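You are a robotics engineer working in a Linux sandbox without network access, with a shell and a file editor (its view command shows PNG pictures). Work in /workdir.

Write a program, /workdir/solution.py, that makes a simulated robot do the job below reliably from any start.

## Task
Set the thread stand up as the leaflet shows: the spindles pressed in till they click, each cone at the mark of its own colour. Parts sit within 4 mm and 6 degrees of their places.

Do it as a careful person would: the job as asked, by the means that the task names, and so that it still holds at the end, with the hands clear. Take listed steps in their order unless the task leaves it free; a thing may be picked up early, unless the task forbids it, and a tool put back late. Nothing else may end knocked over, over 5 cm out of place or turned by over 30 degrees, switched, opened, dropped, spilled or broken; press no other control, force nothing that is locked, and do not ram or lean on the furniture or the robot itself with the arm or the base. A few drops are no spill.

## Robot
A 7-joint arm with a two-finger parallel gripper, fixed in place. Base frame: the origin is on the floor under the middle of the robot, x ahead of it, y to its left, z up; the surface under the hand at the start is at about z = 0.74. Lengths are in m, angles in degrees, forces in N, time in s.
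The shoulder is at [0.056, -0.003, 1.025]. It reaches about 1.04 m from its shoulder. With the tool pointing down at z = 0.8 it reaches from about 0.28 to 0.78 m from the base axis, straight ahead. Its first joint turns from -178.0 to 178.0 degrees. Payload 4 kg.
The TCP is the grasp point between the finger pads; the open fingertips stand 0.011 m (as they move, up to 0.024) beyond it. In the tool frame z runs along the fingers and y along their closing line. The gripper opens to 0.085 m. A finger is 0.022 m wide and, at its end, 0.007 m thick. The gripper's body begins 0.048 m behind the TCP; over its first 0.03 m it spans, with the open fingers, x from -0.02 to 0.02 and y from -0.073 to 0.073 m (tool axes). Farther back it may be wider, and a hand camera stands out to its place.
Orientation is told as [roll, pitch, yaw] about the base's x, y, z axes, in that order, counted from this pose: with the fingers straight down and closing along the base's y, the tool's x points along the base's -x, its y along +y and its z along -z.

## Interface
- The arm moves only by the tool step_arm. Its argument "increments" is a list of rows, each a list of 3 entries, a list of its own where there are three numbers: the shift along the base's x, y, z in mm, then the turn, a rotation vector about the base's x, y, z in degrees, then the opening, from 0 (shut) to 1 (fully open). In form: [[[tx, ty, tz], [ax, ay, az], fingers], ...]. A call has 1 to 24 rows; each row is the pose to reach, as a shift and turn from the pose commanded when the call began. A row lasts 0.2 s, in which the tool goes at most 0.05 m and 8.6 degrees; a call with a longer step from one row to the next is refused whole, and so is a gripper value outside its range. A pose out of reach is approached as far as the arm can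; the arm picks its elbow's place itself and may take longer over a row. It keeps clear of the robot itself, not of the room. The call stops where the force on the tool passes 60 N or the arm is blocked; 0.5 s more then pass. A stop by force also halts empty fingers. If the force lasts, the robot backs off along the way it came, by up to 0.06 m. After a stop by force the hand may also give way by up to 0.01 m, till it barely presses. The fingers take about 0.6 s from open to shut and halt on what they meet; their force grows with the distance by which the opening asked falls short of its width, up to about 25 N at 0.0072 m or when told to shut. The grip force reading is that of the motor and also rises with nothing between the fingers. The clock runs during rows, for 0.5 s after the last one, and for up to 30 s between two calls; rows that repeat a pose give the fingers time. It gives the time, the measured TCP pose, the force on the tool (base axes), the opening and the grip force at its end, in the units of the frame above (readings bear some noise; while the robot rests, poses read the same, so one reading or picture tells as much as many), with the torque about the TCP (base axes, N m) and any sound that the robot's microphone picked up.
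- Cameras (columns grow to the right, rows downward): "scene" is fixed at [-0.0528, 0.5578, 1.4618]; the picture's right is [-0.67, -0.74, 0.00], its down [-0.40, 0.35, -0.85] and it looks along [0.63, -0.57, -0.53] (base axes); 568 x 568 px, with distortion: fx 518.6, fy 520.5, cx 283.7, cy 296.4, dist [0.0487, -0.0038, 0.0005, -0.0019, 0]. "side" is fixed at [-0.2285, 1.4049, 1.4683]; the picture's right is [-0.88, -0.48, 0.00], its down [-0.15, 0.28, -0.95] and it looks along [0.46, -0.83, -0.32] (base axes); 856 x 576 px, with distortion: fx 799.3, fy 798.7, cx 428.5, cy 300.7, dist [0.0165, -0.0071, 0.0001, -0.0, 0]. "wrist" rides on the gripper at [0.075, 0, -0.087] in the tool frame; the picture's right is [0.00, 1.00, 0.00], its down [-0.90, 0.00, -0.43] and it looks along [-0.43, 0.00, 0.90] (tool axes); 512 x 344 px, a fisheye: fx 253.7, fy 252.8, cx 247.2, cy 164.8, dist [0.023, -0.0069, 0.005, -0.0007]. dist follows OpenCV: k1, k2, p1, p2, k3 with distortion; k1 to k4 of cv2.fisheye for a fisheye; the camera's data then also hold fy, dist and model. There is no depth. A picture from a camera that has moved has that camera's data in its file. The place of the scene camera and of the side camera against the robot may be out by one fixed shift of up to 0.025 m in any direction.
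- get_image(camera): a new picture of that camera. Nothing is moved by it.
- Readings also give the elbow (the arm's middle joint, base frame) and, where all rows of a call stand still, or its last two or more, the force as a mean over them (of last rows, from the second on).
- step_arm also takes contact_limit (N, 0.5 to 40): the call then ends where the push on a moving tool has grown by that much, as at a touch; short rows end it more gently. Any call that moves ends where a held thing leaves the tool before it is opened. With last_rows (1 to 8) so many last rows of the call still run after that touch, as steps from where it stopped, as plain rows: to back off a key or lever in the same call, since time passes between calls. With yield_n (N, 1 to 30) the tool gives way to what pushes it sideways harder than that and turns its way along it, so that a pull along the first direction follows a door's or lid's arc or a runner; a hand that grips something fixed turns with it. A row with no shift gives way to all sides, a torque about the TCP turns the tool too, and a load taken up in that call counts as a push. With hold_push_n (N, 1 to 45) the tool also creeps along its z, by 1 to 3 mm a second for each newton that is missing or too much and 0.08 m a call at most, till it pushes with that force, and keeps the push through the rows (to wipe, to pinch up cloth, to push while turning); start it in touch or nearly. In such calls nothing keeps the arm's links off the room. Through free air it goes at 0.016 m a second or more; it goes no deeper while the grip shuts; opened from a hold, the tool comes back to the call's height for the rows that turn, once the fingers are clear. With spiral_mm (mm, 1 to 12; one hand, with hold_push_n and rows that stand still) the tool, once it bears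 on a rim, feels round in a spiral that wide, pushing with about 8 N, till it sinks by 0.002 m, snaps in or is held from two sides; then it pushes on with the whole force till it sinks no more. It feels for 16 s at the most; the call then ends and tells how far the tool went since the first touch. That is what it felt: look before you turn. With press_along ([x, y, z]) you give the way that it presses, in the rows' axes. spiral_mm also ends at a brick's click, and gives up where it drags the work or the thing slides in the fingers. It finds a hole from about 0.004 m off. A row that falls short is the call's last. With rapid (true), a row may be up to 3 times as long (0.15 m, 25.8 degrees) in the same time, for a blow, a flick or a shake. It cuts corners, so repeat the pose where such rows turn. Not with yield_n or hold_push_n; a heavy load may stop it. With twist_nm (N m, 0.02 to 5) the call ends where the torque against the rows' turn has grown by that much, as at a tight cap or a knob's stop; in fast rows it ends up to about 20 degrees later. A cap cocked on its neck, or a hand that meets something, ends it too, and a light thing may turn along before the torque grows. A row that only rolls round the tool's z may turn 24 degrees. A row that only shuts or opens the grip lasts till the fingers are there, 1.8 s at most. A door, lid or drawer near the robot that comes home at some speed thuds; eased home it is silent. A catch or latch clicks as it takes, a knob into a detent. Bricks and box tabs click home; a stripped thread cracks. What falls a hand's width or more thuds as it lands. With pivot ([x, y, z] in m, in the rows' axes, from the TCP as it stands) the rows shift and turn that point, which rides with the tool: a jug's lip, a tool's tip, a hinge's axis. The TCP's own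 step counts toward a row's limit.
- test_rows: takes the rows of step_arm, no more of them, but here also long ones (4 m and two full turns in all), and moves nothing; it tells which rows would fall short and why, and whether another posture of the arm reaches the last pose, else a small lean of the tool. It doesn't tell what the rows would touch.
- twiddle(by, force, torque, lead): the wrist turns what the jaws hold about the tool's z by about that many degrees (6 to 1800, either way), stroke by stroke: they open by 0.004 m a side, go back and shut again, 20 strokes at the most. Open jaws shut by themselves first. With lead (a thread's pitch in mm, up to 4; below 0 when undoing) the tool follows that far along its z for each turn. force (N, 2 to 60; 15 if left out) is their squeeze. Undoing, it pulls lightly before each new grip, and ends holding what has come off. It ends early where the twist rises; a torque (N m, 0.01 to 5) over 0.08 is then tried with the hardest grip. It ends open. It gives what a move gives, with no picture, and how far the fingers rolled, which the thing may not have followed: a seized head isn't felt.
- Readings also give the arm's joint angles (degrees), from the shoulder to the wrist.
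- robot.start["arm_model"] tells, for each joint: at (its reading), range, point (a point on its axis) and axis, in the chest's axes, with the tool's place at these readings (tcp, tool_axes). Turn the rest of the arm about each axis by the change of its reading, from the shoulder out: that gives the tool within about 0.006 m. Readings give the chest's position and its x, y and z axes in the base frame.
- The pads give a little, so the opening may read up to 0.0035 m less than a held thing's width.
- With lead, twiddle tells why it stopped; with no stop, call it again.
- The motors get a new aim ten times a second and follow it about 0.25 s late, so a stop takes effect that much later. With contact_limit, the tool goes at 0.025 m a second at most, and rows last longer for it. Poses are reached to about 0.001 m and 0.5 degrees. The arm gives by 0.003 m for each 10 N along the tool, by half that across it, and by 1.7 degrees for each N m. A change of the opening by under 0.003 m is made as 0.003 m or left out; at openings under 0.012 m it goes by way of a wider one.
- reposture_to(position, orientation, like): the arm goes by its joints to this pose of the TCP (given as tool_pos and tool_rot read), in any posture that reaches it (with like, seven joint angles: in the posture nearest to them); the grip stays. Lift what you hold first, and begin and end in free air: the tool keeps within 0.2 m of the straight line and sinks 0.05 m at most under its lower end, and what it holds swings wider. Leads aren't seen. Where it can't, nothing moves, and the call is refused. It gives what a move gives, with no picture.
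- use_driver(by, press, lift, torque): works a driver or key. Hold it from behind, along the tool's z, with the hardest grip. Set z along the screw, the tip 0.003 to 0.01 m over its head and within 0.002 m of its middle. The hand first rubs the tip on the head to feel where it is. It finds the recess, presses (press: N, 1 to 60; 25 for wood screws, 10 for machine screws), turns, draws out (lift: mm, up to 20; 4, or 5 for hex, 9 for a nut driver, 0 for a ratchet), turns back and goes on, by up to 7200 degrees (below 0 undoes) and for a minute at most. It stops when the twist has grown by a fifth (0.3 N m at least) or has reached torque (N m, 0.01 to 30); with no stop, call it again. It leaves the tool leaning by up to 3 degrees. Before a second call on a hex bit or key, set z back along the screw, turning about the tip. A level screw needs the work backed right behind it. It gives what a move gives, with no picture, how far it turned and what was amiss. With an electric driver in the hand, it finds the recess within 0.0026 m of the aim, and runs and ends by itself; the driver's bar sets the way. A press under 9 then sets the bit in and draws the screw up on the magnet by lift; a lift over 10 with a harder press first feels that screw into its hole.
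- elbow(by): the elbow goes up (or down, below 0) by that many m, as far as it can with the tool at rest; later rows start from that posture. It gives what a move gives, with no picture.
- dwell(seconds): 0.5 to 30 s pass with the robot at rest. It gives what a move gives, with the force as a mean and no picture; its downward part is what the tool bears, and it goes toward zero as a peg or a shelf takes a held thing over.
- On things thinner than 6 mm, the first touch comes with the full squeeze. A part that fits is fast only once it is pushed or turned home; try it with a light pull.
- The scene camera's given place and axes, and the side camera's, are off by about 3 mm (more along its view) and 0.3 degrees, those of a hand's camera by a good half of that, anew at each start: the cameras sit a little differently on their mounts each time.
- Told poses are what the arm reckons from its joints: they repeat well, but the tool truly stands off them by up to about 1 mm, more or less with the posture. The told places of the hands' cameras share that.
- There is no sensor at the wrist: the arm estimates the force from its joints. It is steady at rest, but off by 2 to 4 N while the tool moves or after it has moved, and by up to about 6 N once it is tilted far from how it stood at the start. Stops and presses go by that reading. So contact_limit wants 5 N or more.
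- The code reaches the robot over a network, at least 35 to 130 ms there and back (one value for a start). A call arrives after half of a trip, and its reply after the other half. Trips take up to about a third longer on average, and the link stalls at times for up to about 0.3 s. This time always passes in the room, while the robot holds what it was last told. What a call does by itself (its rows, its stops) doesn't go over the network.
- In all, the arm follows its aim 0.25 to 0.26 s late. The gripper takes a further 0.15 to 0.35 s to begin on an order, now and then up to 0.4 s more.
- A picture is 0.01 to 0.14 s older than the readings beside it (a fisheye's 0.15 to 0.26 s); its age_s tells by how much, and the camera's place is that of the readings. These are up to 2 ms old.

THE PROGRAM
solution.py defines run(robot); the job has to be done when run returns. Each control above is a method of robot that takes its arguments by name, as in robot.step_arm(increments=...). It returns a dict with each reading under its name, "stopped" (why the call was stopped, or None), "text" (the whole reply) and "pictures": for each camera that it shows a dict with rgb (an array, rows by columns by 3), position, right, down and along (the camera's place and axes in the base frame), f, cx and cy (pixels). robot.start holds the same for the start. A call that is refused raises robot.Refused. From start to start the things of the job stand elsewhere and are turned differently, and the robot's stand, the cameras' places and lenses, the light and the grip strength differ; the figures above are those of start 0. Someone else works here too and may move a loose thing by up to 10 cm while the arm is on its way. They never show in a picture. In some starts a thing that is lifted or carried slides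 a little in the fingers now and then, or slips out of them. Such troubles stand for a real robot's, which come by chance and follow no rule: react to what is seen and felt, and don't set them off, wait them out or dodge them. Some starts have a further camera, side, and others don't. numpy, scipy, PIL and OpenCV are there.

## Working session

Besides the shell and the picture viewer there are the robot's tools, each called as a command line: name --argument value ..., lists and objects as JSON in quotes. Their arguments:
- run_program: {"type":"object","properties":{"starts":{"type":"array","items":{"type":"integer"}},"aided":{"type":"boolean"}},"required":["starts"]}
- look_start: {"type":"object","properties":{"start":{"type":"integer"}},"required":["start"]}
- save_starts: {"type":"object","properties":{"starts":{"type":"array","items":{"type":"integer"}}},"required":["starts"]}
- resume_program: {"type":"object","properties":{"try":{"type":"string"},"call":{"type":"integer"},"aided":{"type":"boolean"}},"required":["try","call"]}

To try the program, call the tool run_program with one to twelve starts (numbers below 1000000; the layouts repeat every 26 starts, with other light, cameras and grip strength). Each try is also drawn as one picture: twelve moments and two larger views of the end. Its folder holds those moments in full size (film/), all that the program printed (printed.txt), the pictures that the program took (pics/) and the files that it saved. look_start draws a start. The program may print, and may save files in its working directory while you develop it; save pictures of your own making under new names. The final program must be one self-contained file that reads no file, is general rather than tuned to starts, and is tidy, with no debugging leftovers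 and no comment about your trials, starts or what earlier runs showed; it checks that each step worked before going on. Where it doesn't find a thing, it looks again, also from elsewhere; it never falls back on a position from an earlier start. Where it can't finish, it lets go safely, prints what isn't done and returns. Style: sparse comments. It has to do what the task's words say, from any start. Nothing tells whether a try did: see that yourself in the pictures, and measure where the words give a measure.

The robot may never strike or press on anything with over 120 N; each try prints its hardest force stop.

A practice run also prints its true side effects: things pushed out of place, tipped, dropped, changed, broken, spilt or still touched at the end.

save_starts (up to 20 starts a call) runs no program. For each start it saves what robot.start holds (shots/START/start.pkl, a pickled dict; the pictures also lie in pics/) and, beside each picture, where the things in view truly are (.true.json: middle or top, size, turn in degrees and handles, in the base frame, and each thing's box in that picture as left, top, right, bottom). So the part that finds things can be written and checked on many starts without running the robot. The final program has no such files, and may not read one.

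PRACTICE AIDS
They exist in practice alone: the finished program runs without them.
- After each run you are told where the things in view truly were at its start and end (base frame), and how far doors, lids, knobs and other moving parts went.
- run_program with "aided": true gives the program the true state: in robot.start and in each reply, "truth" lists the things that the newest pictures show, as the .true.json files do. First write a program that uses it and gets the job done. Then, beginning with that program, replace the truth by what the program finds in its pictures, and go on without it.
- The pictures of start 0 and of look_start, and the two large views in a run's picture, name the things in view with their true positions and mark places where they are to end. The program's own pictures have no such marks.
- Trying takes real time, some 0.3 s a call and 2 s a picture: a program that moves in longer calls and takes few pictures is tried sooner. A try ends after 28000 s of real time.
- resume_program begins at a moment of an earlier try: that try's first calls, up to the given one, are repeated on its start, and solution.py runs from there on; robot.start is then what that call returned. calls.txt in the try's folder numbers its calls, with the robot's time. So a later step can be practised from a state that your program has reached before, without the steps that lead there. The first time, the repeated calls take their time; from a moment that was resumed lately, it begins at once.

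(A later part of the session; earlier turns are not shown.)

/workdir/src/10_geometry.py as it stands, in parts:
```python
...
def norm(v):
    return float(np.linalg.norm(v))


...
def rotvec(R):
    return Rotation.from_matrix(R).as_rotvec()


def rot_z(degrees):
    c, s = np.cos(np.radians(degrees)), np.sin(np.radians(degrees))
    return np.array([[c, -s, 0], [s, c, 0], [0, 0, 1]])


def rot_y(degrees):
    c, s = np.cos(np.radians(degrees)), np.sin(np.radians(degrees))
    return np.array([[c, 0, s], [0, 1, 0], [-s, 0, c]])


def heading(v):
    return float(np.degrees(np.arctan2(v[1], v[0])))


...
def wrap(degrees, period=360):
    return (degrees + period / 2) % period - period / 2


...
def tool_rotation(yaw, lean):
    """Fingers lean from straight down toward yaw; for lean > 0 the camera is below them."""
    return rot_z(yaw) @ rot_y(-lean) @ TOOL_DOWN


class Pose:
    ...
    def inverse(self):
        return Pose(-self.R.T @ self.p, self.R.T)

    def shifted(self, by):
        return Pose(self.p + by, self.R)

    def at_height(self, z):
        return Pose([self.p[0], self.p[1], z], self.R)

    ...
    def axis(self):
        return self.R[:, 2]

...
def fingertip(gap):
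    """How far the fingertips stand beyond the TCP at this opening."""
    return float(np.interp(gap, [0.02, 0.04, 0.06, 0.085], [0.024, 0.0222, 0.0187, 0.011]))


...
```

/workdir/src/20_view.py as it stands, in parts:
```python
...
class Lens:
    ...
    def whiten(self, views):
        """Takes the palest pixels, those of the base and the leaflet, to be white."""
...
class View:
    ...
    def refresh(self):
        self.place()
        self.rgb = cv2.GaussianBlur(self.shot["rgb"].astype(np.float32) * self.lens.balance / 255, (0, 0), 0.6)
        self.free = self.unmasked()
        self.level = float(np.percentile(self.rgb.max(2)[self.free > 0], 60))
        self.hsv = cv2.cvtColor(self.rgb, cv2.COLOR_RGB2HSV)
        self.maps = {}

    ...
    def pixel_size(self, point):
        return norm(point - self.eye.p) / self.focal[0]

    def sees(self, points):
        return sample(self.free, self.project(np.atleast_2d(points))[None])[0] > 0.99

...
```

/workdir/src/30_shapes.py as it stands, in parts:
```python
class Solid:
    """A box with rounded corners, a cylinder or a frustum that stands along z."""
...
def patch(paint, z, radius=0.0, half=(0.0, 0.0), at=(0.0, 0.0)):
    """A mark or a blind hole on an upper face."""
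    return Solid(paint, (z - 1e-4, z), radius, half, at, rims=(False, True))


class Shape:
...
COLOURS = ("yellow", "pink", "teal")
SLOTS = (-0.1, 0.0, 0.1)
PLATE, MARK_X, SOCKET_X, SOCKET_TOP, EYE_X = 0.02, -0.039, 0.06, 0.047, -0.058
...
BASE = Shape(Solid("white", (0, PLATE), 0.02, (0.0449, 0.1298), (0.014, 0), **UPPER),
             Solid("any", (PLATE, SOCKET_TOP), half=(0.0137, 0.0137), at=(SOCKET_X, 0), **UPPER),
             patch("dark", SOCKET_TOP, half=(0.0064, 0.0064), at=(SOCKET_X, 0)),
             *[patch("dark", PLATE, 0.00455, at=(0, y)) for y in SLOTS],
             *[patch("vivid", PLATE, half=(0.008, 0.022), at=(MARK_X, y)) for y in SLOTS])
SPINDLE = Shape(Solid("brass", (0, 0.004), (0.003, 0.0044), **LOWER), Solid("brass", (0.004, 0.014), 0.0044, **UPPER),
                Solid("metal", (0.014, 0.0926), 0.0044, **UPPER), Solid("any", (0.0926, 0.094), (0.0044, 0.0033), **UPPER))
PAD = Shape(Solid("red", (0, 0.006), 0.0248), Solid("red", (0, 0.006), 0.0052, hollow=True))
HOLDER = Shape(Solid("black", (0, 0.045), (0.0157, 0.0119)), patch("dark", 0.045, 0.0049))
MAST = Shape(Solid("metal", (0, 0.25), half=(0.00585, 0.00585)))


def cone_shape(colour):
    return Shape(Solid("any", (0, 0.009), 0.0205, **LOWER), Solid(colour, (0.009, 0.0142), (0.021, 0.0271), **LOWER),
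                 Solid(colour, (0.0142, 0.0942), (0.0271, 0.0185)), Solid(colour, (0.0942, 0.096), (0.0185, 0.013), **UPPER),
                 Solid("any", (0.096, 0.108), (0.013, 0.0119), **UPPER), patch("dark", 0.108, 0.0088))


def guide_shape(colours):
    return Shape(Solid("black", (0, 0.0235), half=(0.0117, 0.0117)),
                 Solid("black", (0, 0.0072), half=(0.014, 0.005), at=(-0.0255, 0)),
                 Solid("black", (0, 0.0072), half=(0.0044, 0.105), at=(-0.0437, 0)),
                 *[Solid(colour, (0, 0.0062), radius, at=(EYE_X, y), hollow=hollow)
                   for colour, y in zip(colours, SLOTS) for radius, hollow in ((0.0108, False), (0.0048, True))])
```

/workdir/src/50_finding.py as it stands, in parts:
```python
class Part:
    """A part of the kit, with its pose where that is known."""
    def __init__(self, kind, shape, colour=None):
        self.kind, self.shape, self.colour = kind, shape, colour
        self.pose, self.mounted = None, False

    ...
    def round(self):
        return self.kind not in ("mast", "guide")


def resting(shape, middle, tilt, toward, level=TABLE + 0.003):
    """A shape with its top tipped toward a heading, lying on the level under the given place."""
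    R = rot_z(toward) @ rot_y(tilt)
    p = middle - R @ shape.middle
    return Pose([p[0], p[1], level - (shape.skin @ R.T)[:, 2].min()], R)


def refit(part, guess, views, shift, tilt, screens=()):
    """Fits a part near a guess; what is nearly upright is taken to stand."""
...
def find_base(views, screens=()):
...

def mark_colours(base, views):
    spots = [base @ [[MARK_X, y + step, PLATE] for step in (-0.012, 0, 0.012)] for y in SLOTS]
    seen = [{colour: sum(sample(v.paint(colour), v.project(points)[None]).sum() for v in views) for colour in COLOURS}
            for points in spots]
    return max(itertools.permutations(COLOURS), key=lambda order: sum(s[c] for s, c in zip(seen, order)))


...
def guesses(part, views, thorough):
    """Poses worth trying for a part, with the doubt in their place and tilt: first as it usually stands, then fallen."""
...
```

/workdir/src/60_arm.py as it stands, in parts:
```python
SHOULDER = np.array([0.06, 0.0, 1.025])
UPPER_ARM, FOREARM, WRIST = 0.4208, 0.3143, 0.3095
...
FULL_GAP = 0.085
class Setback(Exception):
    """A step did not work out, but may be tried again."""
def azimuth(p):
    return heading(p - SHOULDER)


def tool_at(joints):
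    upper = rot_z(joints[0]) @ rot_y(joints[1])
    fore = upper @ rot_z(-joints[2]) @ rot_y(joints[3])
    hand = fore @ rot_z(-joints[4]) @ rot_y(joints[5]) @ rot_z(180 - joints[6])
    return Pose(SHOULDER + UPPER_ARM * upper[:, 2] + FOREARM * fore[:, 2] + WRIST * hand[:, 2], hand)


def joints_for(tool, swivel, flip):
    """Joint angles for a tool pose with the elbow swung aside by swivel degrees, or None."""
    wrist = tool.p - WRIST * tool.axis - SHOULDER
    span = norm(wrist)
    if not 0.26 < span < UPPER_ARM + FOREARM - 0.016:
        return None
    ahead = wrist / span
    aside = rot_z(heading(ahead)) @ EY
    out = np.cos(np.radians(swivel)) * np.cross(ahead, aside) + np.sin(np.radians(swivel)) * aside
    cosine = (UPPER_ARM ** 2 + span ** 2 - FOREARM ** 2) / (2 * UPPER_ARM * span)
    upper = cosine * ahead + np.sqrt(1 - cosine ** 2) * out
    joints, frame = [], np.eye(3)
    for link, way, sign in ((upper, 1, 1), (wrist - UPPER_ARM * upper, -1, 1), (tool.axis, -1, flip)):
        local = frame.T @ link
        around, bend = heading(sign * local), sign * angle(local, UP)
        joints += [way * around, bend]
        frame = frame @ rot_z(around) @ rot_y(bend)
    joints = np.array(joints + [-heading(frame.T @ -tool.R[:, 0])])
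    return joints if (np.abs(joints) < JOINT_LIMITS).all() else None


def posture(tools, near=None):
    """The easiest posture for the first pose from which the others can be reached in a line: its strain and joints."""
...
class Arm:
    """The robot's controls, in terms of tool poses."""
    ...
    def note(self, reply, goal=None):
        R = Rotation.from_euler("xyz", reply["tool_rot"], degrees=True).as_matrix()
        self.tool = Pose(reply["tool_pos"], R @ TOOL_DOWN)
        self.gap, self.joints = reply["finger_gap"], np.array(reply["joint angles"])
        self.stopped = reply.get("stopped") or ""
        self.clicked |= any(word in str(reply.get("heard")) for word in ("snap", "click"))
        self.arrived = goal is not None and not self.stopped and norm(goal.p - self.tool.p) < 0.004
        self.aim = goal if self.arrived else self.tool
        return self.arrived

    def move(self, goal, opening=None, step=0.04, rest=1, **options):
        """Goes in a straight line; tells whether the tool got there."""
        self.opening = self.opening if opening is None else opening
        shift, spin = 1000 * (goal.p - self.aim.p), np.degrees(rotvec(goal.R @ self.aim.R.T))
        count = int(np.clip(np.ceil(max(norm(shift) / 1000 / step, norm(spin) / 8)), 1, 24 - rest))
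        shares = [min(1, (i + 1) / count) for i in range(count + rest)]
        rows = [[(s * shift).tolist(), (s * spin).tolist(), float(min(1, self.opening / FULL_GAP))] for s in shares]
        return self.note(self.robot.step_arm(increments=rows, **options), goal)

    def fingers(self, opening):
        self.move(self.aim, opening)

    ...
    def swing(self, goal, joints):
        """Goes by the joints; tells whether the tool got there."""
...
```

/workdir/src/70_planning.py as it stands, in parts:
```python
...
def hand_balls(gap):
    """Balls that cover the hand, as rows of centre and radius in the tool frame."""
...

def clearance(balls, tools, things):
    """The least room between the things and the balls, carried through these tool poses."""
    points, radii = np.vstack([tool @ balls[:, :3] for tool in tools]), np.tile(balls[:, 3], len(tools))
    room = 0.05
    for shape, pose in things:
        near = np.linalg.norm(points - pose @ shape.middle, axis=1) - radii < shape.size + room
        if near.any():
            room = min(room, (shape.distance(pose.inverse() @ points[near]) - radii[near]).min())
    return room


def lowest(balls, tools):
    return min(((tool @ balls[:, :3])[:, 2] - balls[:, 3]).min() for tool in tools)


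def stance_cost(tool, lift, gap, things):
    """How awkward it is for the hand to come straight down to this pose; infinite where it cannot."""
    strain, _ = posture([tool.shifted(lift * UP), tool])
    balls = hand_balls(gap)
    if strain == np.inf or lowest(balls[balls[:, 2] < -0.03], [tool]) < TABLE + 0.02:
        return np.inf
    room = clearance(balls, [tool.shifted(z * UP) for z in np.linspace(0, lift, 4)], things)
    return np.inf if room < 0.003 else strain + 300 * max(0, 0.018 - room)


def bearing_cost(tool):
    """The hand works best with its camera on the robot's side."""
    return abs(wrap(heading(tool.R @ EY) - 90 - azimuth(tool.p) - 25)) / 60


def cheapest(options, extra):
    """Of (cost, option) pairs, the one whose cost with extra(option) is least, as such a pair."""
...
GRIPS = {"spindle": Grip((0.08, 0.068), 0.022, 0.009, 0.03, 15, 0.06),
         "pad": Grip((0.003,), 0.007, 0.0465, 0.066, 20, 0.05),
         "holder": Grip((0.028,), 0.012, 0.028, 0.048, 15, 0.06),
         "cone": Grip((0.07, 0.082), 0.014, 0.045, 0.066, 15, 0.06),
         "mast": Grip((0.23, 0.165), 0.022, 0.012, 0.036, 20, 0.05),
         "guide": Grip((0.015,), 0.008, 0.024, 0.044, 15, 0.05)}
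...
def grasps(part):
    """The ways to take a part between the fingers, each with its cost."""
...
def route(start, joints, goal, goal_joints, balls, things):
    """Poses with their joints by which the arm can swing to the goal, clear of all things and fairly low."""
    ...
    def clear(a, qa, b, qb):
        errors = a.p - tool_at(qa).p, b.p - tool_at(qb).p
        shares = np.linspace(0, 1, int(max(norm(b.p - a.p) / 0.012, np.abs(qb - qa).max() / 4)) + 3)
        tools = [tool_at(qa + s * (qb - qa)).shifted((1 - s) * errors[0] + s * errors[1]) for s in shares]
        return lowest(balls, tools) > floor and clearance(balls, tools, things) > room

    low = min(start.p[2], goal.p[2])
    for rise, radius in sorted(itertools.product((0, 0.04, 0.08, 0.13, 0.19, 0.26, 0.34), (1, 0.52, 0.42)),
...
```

```bash
cd /workdir; python3 - <<'E'
import re
p='src/30_shapes.py'; s=open(p).read()
s=s.replace('''MAST = Shape(Solid("metal", (0, 0.25), half=(0.00585, 0.00585)))
''','''MAST = Shape(Solid("metal", (0, 0.25), half=(0.00585, 0.00585)))
LEAFLET = Shape(Solid("white", (0, 0.305), half=(0.001, 0.21)))
RACKS = {"spindle": Shape(Solid("any", (0, 0.02), half=(0.017, 0.03))), "mast": Shape(Solid("any", (0, 0.035), half=(0.018, 0.018)))}
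''')
open(p,'w').write(s)

p='src/50_finding.py'; s=open(p).read()
s=s.replace("self.pose, self.mounted = None, False","self.pose, self.setbacks = None, 0")
s=s.replace('''def mark_colours(base, views):''','''def find_leaflet(base, views):
    """The leaflet leans behind the stand; the hand has to keep clear of it."""
    fits = [Fit(LEAFLET, base @ Pose([x, y, 0.005], rot_y(30)), views, (0.015, 0.015, 0.002), (0.3, 2, 3))
            for x in (0.15, 0.18) for y in np.linspace(-0.08, 0.08, 5)]
    return max(fits, key=lambda fit: fit.support).pose


def mark_colours(base, views):''')
open(p,'w').write(s)

p='src/60_arm.py'; s=open(p).read()
old=s[s.index("def tool_at(joints):"):s.index("def joints_for(")]
s=s.replace(old,'''def forearm_at(joints):
    upper = rot_z(joints[0]) @ rot_y(joints[1])
    return Pose(SHOULDER + UPPER_ARM * upper[:, 2], upper @ rot_z(-joints[2]) @ rot_y(joints[3]))


def tool_at(joints):
    hand = rot_z(-joints[4]) @ rot_y(joints[5]) @ rot_z(180 - joints[6])
    return forearm_at(joints) @ Pose(FOREARM * UP + WRIST * hand[:, 2], hand)


''')
old=s[s.index("        self.arrived = goal is not None"):s.index("    def move(")]
s=s.replace(old,'''        miss = np.inf if goal is None or self.stopped else norm(goal.p - self.tool.p) + 0.1 * norm(rotvec(goal.R @ self.tool.R.T))
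        self.aim = goal if miss < 0.0018 else self.tool
        return miss < 0.006

''')
open(p,'w').write(s)

p='src/70_planning.py'; s=open(p).read()
s=s.replace('''def clearance(balls''','''FOREARM_BALLS = np.array([(0, 0, z, 0.05) for z in np.linspace(0.1, FOREARM, 6)])


def clearance(balls''')
s=s.replace('''    strain, _ = posture([tool.shifted(lift * UP), tool])
''','''    strain, joints = posture([tool, tool.shifted(lift * UP)])
''')
s=s.replace('''    room = clearance(balls, [tool.shifted(z * UP) for z in np.linspace(0, lift, 4)], things)
''','''    room = min(clearance(balls, [tool.shifted(z * UP) for z in np.linspace(0, lift, 5)], things),
               clearance(FOREARM_BALLS, [forearm_at(joints)], things) - 0.015)
''')
s=s.replace('''        tools = [tool_at(qa + s * (qb - qa)).shifted((1 - s) * errors[0] + s * errors[1]) for s in shares]
        return lowest(balls, tools) > floor and clearance(balls, tools, things) > room
''','''        tools = [tool_at(qa + s * (qb - qa)).shifted((1 - s) * errors[0] + s * errors[1]) for s in shares]
        return (lowest(balls, tools) > floor and clearance(balls, tools, things) > room
                and clearance(FOREARM_BALLS, [forearm_at(qa + s * (qb - qa)) for s in shares], things) > 0.015)
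''')
open(p,'w').write(s)
E
cat > src/80_bench.py <<'E'


Seat = collections.namedtuple("Seat", "kind slot")
# heights of a part's foot over the table where it enters its seat and where it is home, and how far it may stand proud
Levels = collections.namedtuple("Levels", "entry home proud")
LEVELS = {"spindle": Levels(PLATE, 0.006, 0.004), "pad": Levels(0.1, PLATE, 0.015), "holder": Levels(0.1, 0.026, 0.004),
          "cone": Levels(0.1, 0.026, 0.004), "mast": Levels(SOCKET_TOP, PLATE, 0.004), "guide": Levels(0.27, 0.252, 0.005)}
SEATS = [Seat(kind, slot) for kind in LEVELS for slot in ((None,) if kind in ("mast", "guide") else range(3))]


class Bench:
    """What is known about the things on the table."""

    def __init__(self):
        self.base = self.leaflet = self.colours = None
        self.parts, self.racks, self.mounted = [], [], {}

    def unpack(self, base, views):
        self.base, self.colours = base, mark_colours(base, views)
        self.parts = ([Part("cone", cone_shape(colour), colour) for colour in COLOURS]
                      + [Part(kind, shape) for kind, shape in (("holder", HOLDER), ("pad", PAD)) for _ in SLOTS]
                      + [Part("guide", guide_shape(self.colours)), Part("mast", MAST)]
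                      + [Part("spindle", SPINDLE) for _ in SLOTS])

    def things(self, but=None):
        known = [(part.shape, part.pose) for part in self.parts if part is not but]
        return [(shape, pose) for shape, pose in known + self.racks + [(BASE, self.base), (LEAFLET, self.leaflet)] if pose]

    def screens(self, point, but=None, reach=0.13):
        """The parts that may hide something at this point."""
        return [(part.shape, part.pose) for part in self.parts
                if part.pose and part is not but and norm((part.middle - point)[:2]) < reach]

    def suited(self, seat):
        """The loose parts that belong in a seat."""
        return [part for part in self.parts if part.kind == seat.kind and part not in self.mounted.values()
                and (not part.colour or part.colour == self.colours[seat.slot])]

    def describe(self, seat):
        place = f" at the {self.colours[seat.slot]} mark" if self.colours and seat.slot is not None else ""
        return seat.kind + place

    def post(self, seat):
        """The spindle or mast that a seat's part slides onto, if any."""
        if seat.kind not in ("spindle", "mast"):
            return self.mounted[Seat("mast" if seat.slot is None else "spindle", seat.slot)]

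    def entry(self, seat):
        """The pose of a part that is about to enter its seat."""
        post = self.post(seat)
        if post:
            spot = post.pose @ [0, 0, post.shape.height]
        else:
            spot = self.base @ ([SOCKET_X, 0, 0] if seat.slot is None else [0, SLOTS[seat.slot], 0])
        return Pose(spot, self.base.R).at_height(TABLE + LEVELS[seat.kind].entry)

    def home(self, seat):
        return self.entry(seat).at_height(TABLE + LEVELS[seat.kind].home)

    def in_line(self, part, seat):
        """Whether a part stands upright in or over its seat."""
        return (part.pose is not None and norm((part.pose.p - self.home(seat).p)[:2]) < 0.004 and part.pose.tilt < 10
                and (part.kind != "guide" or abs(wrap(part.pose.yaw - self.base.yaw)) < 10))

    def seated(self, part, seat):
        return self.in_line(part, seat) and part.pose.p[2] - self.home(seat).p[2] < LEVELS[seat.kind].proud

    def move_base(self, pose):
        change, self.base = pose @ self.base.inverse(), pose
        for part in self.mounted.values():
            part.pose = change @ part.pose

    def track_base(self, views, screens=()):
        """Measures the stand again; tells whether it was seen."""
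        screens = self.screens(self.base.p, reach=0.2) + list(screens)
        for doubt in (1, 4):
            fit = Fit(BASE, self.base, views, (0.002 * doubt, 0.002 * doubt, 0.0003), (0.05, 0.05, 0.5 * doubt), screens=screens)
            if fit.support > 0.35:
                self.move_base(Pose([*fit.pose.p[:2], TABLE], rot_z(fit.pose.yaw)))
                return True
        return False

    def track(self, part, guess, views, shift, tilt):
        """Measures a part near a guess, and forgets its place if it is not there."""
        screens = self.screens(guess.p, but=part)
        fit = refit(part, guess, views, shift, tilt, screens)
        part.pose = fit.pose if fit.proof > 0.2 else None
        return fit

    def taken(self, shape, pose):
        """Whether a thing of this shape and pose would lie within a known one."""
        points = pose @ shape.skin
        inside = np.zeros(len(points), bool)
        for other, place in self.things():
            if norm(place @ other.middle - pose @ shape.middle) < other.size + shape.size and other not in RACKS.values():
                inside |= other.distance(place.inverse() @ points) < (-0.003 if other is BASE else 0.004)
        return inside.mean() > 0.4

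    def detect(self, views, lost):
        """Looks through the views for these parts, first as they usually stand, then fallen."""
        for thorough, name in itertools.product((False, True), dict.fromkeys(part.name for part in lost)):
            alike = [part for part in lost if part.name == name and not part.pose]
            fits = [self.try_guess(alike[0], views, *guess) for guess in guesses(alike[0], views, thorough)] if alike else []
            for fit in sorted(filter(None, fits), key=lambda fit: -fit.proof):
                if alike and fit.proof > 0.25 and not self.taken(alike[0].shape, fit.pose):
                    alike.pop().pose = fit.pose

    def try_guess(self, part, views, guess, shift, tilt):
        middle = guess @ part.shape.middle
        if self.taken(part.shape, guess) and BASE.distance(self.base.inverse() @ middle) > 0.004:
            return None
        if BASE.distance(self.base.inverse() @ (middle * (1, 1, 0) + (TABLE + 0.01) * UP)) < 0:
            guess = guess.shifted((PLATE - 0.003) * UP)
        near = sorted((view for view in views if view.sees(middle)[0]), key=lambda view: view.pixel_size(middle))[:4]
        fit = refit(part, guess, near, shift, tilt) if len(near) > 1 else None
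        return fit if fit and -0.006 < (fit.pose @ part.shape.skin)[:, 2].min() - TABLE < 0.11 else None

    def note_racks(self):
        """Spindles and mast that stand at the outset do so in racks."""
        for kind, rack in RACKS.items():
            poses = [part.pose for part in self.parts if part.kind == kind and part.pose and part.pose.tilt < 5]
            for pose in poses:
                row = max((other.p - pose.p for other in poses), key=norm)
                self.racks.append((rack, Pose(pose.p, rot_z(heading(row) + 90 if row.any() else pose.yaw))))
E
cat > src/75_choices.py <<'E'


def placements(part, held, pose, rise, things):
    """The easiest way to bring a held part down to a pose: its cost, the turn about the part's axis and the drop left."""
    spins = {"guide": (0,), "mast": (0, 90, 180, 270)}.get(part.kind, range(0, 360, 10))
    drops = (0.002, 0.005, 0.008, 0.012, 0.017) if part.kind == "pad" else (0,)

    def tool(spin, drop):
        return pose.shifted(drop * UP) @ Pose([0, 0, 0], rot_z(spin)) @ held.inverse()

    def extra(option):
        end = tool(*option)
        gap = GRIPS[part.kind].opening
        return np.inf if lowest(hand_balls(gap), [end]) < TABLE else stance_cost(end, rise, gap, things)

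    options = [(bearing_cost(tool(spin, 0)) + 100 * drop + 3 * abs(tool(spin, 0).R[2, 1]), (spin, drop))
               for spin in spins for drop in drops if tool(spin, 0).axis[2] < -0.4]
    return cheapest(options, extra)


def parking(part, held, base, things):
    """The best bare spot before the stand to set a part down for a new grip: its cost and the part's pose there."""
    stances = [(0, 0, 0)] if part.kind in ("pad", "holder", "cone", "guide") else []
    if part.kind not in ("pad", "guide"):
        stances += [(2 + abs(away) / 30, 95 if part.kind in ("holder", "cone") else 90, 180 + away) for away in (0, 30, -30)]
    options = []
    for (cost, tilt, toward), x, y in itertools.product(stances, (-0.15, -0.21), (0, -0.07, 0.07)):
        spot = base @ [x, y, 0]
        pose = resting(part.shape, spot, tilt, azimuth(spot) + toward, TABLE)
        balls = np.column_stack([part.shape.skin, np.zeros(len(part.shape.skin))])
        if clearance(balls, [pose], things) > 0.03:
            options.append((cost + 5 * abs(y) - 2 * x, pose))
    return cheapest(options, lambda pose: placements(part, held, pose, GRIPS[part.kind].lift, things)[0])


def choose_grasp(part, lift, things, onward, shunned):
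    """The best grasp, given what onward(held) will cost; None if there is none."""
    known = {}

    def extra(grasp):
        tool = grasp.pose @ grasp.held.inverse()
        key = grasp.height, grasp.lean, round(grasp.held.p[2], 3)
        if known.get(key) == np.inf:
            return np.inf
        cost = stance_cost(tool, lift, GRIPS[part.kind].opening, things)
        if cost < np.inf and key not in known:
            known[key] = onward(grasp.held)
        return cost + known.get(key, 0) + 2 * sum(norm(rotvec(tool.R @ other.R.T)) < 0.3 for other in shunned)

    return cheapest(grasps(part), extra)[1]
E
cat > src/85_job.py <<'E'


HOVER = 0.025


def aimed_at(point, yaw, lean, distance):
    R = tool_rotation(yaw, lean)
    return Pose(point - distance * R[:, 2], R)


class Hand:
    """The arm with what it carries, moving clear of the things on the bench."""

    def __init__(self, robot, bench):
        self.arm, self.bench = Arm(robot), bench
        self.part = self.grasp = self.held = None

    def balls(self):
        balls = hand_balls(round(self.arm.gap, 3))
        if not self.part:
            return balls
        skin = self.held @ self.part.shape.skin
        return np.vstack([balls, np.column_stack([skin, np.full(len(skin), 0.003)])])

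    def load(self):
        return [(self.part.shape, self.arm.tool @ self.held)] if self.part else []

    def persist(self, move):
        """Makes a move; if it is stopped for a lost grip that turns out to hold, goes on."""
        for _ in range(4):
            if move():
                return True
            if not self.part or "left the tool" not in self.arm.stopped:
                break
            self.look()
        return False

    def move(self, goal, **options):
        return self.persist(lambda: self.arm.move(goal, **options))

    def touch(self, goal, force):
        """Moves until the goal is reached or something is felt; tells how far short it ended."""
        self.move(goal, contact_limit=force)
        return norm(goal.p - self.arm.tool.p)

    def go(self, goal, joints=None):
        """Takes a clear way to a pose in free air; tells whether it got there."""
        arm, balls, things = self.arm, self.balls(), self.bench.things()
        joints = posture([goal], arm.joints)[1] if joints is None else joints
        if joints is None or clearance(balls, [goal], things) < 0.003:
            return False
        for pose, q in route(arm.aim, arm.joints, goal, joints, balls, things) or [(None, None)]:
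            if pose is None:
                return False
            if norm(pose.p - arm.aim.p) < 0.09 and np.abs(q - arm.joints).max() < 20:
                there = self.move(pose, step=0.025)
            else:
                there = self.persist(lambda: arm.swing(pose, q))
            if not there:
                return False
        return True

    def look(self):
        """Takes a picture, and checks in it how a carried part sits in the fingers."""
        view = self.arm.look()
        if self.part and not self.see_load(view):
            part, place = self.part, (self.arm.tool @ self.held) @ self.part.shape.middle
            self.part, part.hint = None, place
            raise Setback(f"the {part.name} slipped from the fingers")
        return view

    def see_load(self, view):
        shape, grip = self.part.shape, GRIPS[self.part.kind]
        if self.arm.gap < 0.7 * grip.width:
            return False

        def fit_from(held, slide, swing):
            pose, closing = view.tool @ held, view.tool.R @ EY
            axes = np.column_stack([np.cross(closing, pose.axis), closing, pose.axis])
            return Fit(shape, pose, [view], (0.0008 * slide, 0.0004, 0.004 * slide), (0.4, 2.5 * swing, 0.01), axes, pose @ point)

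        point = np.array([0, 0, self.grasp.height])
        fit = fit_from(self.grasp.held, 1, 1)
        if fit.support < 0.3:
            pivot = self.grasp.held @ point
            swung = [Pose(pivot, rot_y(a)) @ self.grasp.held.shifted(-pivot) for a in range(-60, 61, 15)]
            other = max((fit_from(held, 3, 3) for held in swung + [self.held]), key=lambda fit: fit.support)
            if other.support > max(0.25, fit.support + 0.1):
                fit, self.grasp = other, self.grasp._replace(held=view.tool.inverse() @ other.pose)
        if fit.support > 0.15:
            self.held = view.tool.inverse() @ fit.pose
        return fit.support > 0.15 or (self.part.kind != "pad" and abs(self.arm.gap - self.grip_gap) < 0.002)

    def peek(self, tool):
        """A picture from beside a tool pose, to give depth to the one taken from the pose itself."""
        side, back = tool.R @ EY, -rot_z(azimuth(tool.p)) @ EX
        for shift in [way * 0.04 * side + z * UP + x * back for z, x in ((0.03, 0), (0, 0), (0.03, 0.04)) for way in (1, -1)]:
            goal = tool.shifted(shift)
            if clearance(self.balls(), [goal], self.bench.things()) > 0.012 and self.go(goal):
                return [self.look()]
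        return []

    def take(self, part, grasp):
        """Shuts the fingers on a part that stands between them."""
        grip, point = GRIPS[part.kind], np.array([0, 0, grasp.height])
        if part.kind == "pad":
            self.arm.fingers(grip.width + 0.008)
        self.arm.fingers(grip.width if part.kind == "pad" else 0)
        if not 0.7 * grip.width < self.arm.gap < 1.3 * grip.width:
            raise Setback(f"the fingers missed the {part.name}")
        seen = self.arm.tool.inverse() @ (grasp.pose @ point)
        self.held = grasp.held.shifted((seen - grasp.held @ point) * (1, 0, 1))
        self.part, self.grasp, self.grip_gap, part.pose = part, grasp._replace(held=self.held), self.arm.gap, None

    def release(self, rise):
        """Lets go and draws straight up; gives the pose in which the part was left."""
        part, pose, self.part = self.part, self.arm.tool @ self.held, None
        part.pose, part.hint = pose, pose.p
        self.arm.fingers(GRIPS[part.kind].opening)
        self.arm.move(self.arm.aim.shifted(rise * UP), step=0.015)
        return pose

    def withdraw(self):
        """Draws straight up into free air, opening the fingers if they carry nothing."""
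        arm = self.arm
        if not self.part and arm.opening < 0.01:
            arm.fingers(min(FULL_GAP, arm.gap + 0.02))
        if arm.tool.p[2] < TABLE + 0.33:
            goals = [arm.aim.shifted(rise * UP) for rise in (0.05, 0.08, 0.11)]
            arm.move(next((goal for goal in goals if clearance(self.balls(), [goal], self.bench.things()) > 0.015), goals[-1]), step=0.02)

    def press(self, point, force):
        """Presses straight down on a point with the shut fingertips, harder and harder till something clicks."""
        arm = self.arm
        tools = [aimed_at(point, azimuth(point) + turned, 0, fingertip(0) + 0.003) for turned in (25, 70, 115, -25)]
        tool = min(tools, key=lambda tool: posture([tool, tool.shifted(0.03 * UP)], arm.joints)[0])
        if not self.go(tool.shifted(0.03 * UP)):
            raise Setback("no way to press from above")
        arm.fingers(0)
        self.touch(tool.shifted(-0.005 * UP), 6)
        for push in np.arange(15, force + 1, 17):
            if not arm.clicked:
                arm.move(arm.aim, rest=10, hold_push_n=min(45, float(push)), press_along=[0, 0, -1])
        arm.move(tool.shifted(0.03 * UP))
        arm.fingers(0.04)


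class Job:
    def __init__(self, robot):
        self.bench = Bench()
        self.hand = Hand(robot, self.bench)
        self.arm = self.hand.arm

    def lost(self):
        return [part for part in self.bench.parts if not part.pose and part is not self.hand.part]

    def look_from(self, tools):
        return [self.hand.look() for tool in tools if self.hand.go(tool)]

    def survey(self, radius=0.46):
        """Pictures of the whole table from above."""
        if not self.hand.part and self.arm.tool.p[2] < TABLE + 0.32 and len(self.bench.things()) < 3:
            self.arm.move(self.arm.aim.at_height(TABLE + 0.34))
        bearings = sorted((-62, -42, -22, 0, 20, 40), reverse=azimuth(self.arm.tool.p) > -10)
        return self.look_from([Pose(SHOULDER + rot_z(b) @ [radius, 0, 0], tool_rotation(b + 15, 12)).at_height(TABLE + 0.33)
                               for b in bearings])

    def look_over(self, place):
        """Nearer pictures of one patch of the table."""
        point, views = np.array([*place[:2], TABLE]), []
        nearest = 0.33 if any(part.kind == "mast" for part in self.lost()) else 0.21
        for aside, lean in ((-0.06, 15), (0.06, 15), (0, 0)):
            spot = point + rot_z(azimuth(point)) @ [0, aside, 0]
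            tools = (aimed_at(spot, azimuth(point) + 20, lean + more, distance)
                     for distance in (nearest, 0.28, 0.36) for more in (0, 15, 30) if distance >= nearest)
            if any(self.hand.go(tool) for tool in tools):
                views.append(self.hand.look())
        return views

    def find_stand(self):
        """Finds the stand, wherever it is now, and gives the pictures taken for that."""
        views = []
        for radius in (0.46, 0.36, 0.54):
            views += self.survey(radius)
            if not self.bench.base and views:
                self.arm.lens.whiten(views)
            base = find_base(views, self.hand.load())
            if base:
                self.bench.move_base(base) if self.bench.base else self.bench.unpack(base, views)
                return views
        raise Setback("the stand is nowhere to be seen")

    def calibrate(self, views):
        """Finds the camera's true seat on the hand from how the stand looks in these views."""
        fit = Fit(BASE, self.bench.base, views, (0.004, 0.004, 0.0005), (0.1, 0.1, 1), lens=self.arm.lens, rounds=4)
        self.bench.move_base(Pose([*fit.pose.p[:2], TABLE], rot_z(fit.pose.yaw)))
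        for view in views:
            view.refresh()

    def get_bearings(self):
        bench = self.bench
        self.arm.fingers(FULL_GAP)
        views = self.find_stand()
        self.calibrate(views)
        bench.leaflet = find_leaflet(bench.base, views)
        bench.detect(views, self.lost())
        hole = bench.base @ (PLATE * UP)
        views += self.look_from([aimed_at(hole, azimuth(hole) + turned, lean, distance) for turned, lean, distance in
                                 ((20, 0, 0.16), (20, 35, 0.1), (20, 0, 0.08), (95, 10, 0.08), (170, -25, 0.09), (170, 0, 0.15))])
        self.calibrate(views)
        bench.detect(views, self.lost())
        bench.note_racks()

    def search(self, wanted):
        """Looks for lost parts until the wanted one is found: where it was last, then all over, then patch by patch."""
        patches = [np.array([x, y]) for x in (0.42, 0.68) for y in np.arange(-0.55, 0.5, 0.2)]
        if wanted.hint is not None:
            patches.sort(key=lambda patch: norm(patch - wanted.hint[:2]))
        for place in ([] if wanted.hint is None else [wanted.hint]) + [None] + patches:
            self.bench.detect(self.find_stand() if place is None else self.look_over(place), self.lost())
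            if any(part.pose and not part.pose is known for part, known in self.alike(wanted)):
                return
        raise Setback(f"the {wanted.name} is nowhere to be seen")
E
```

```text
(no output)
```

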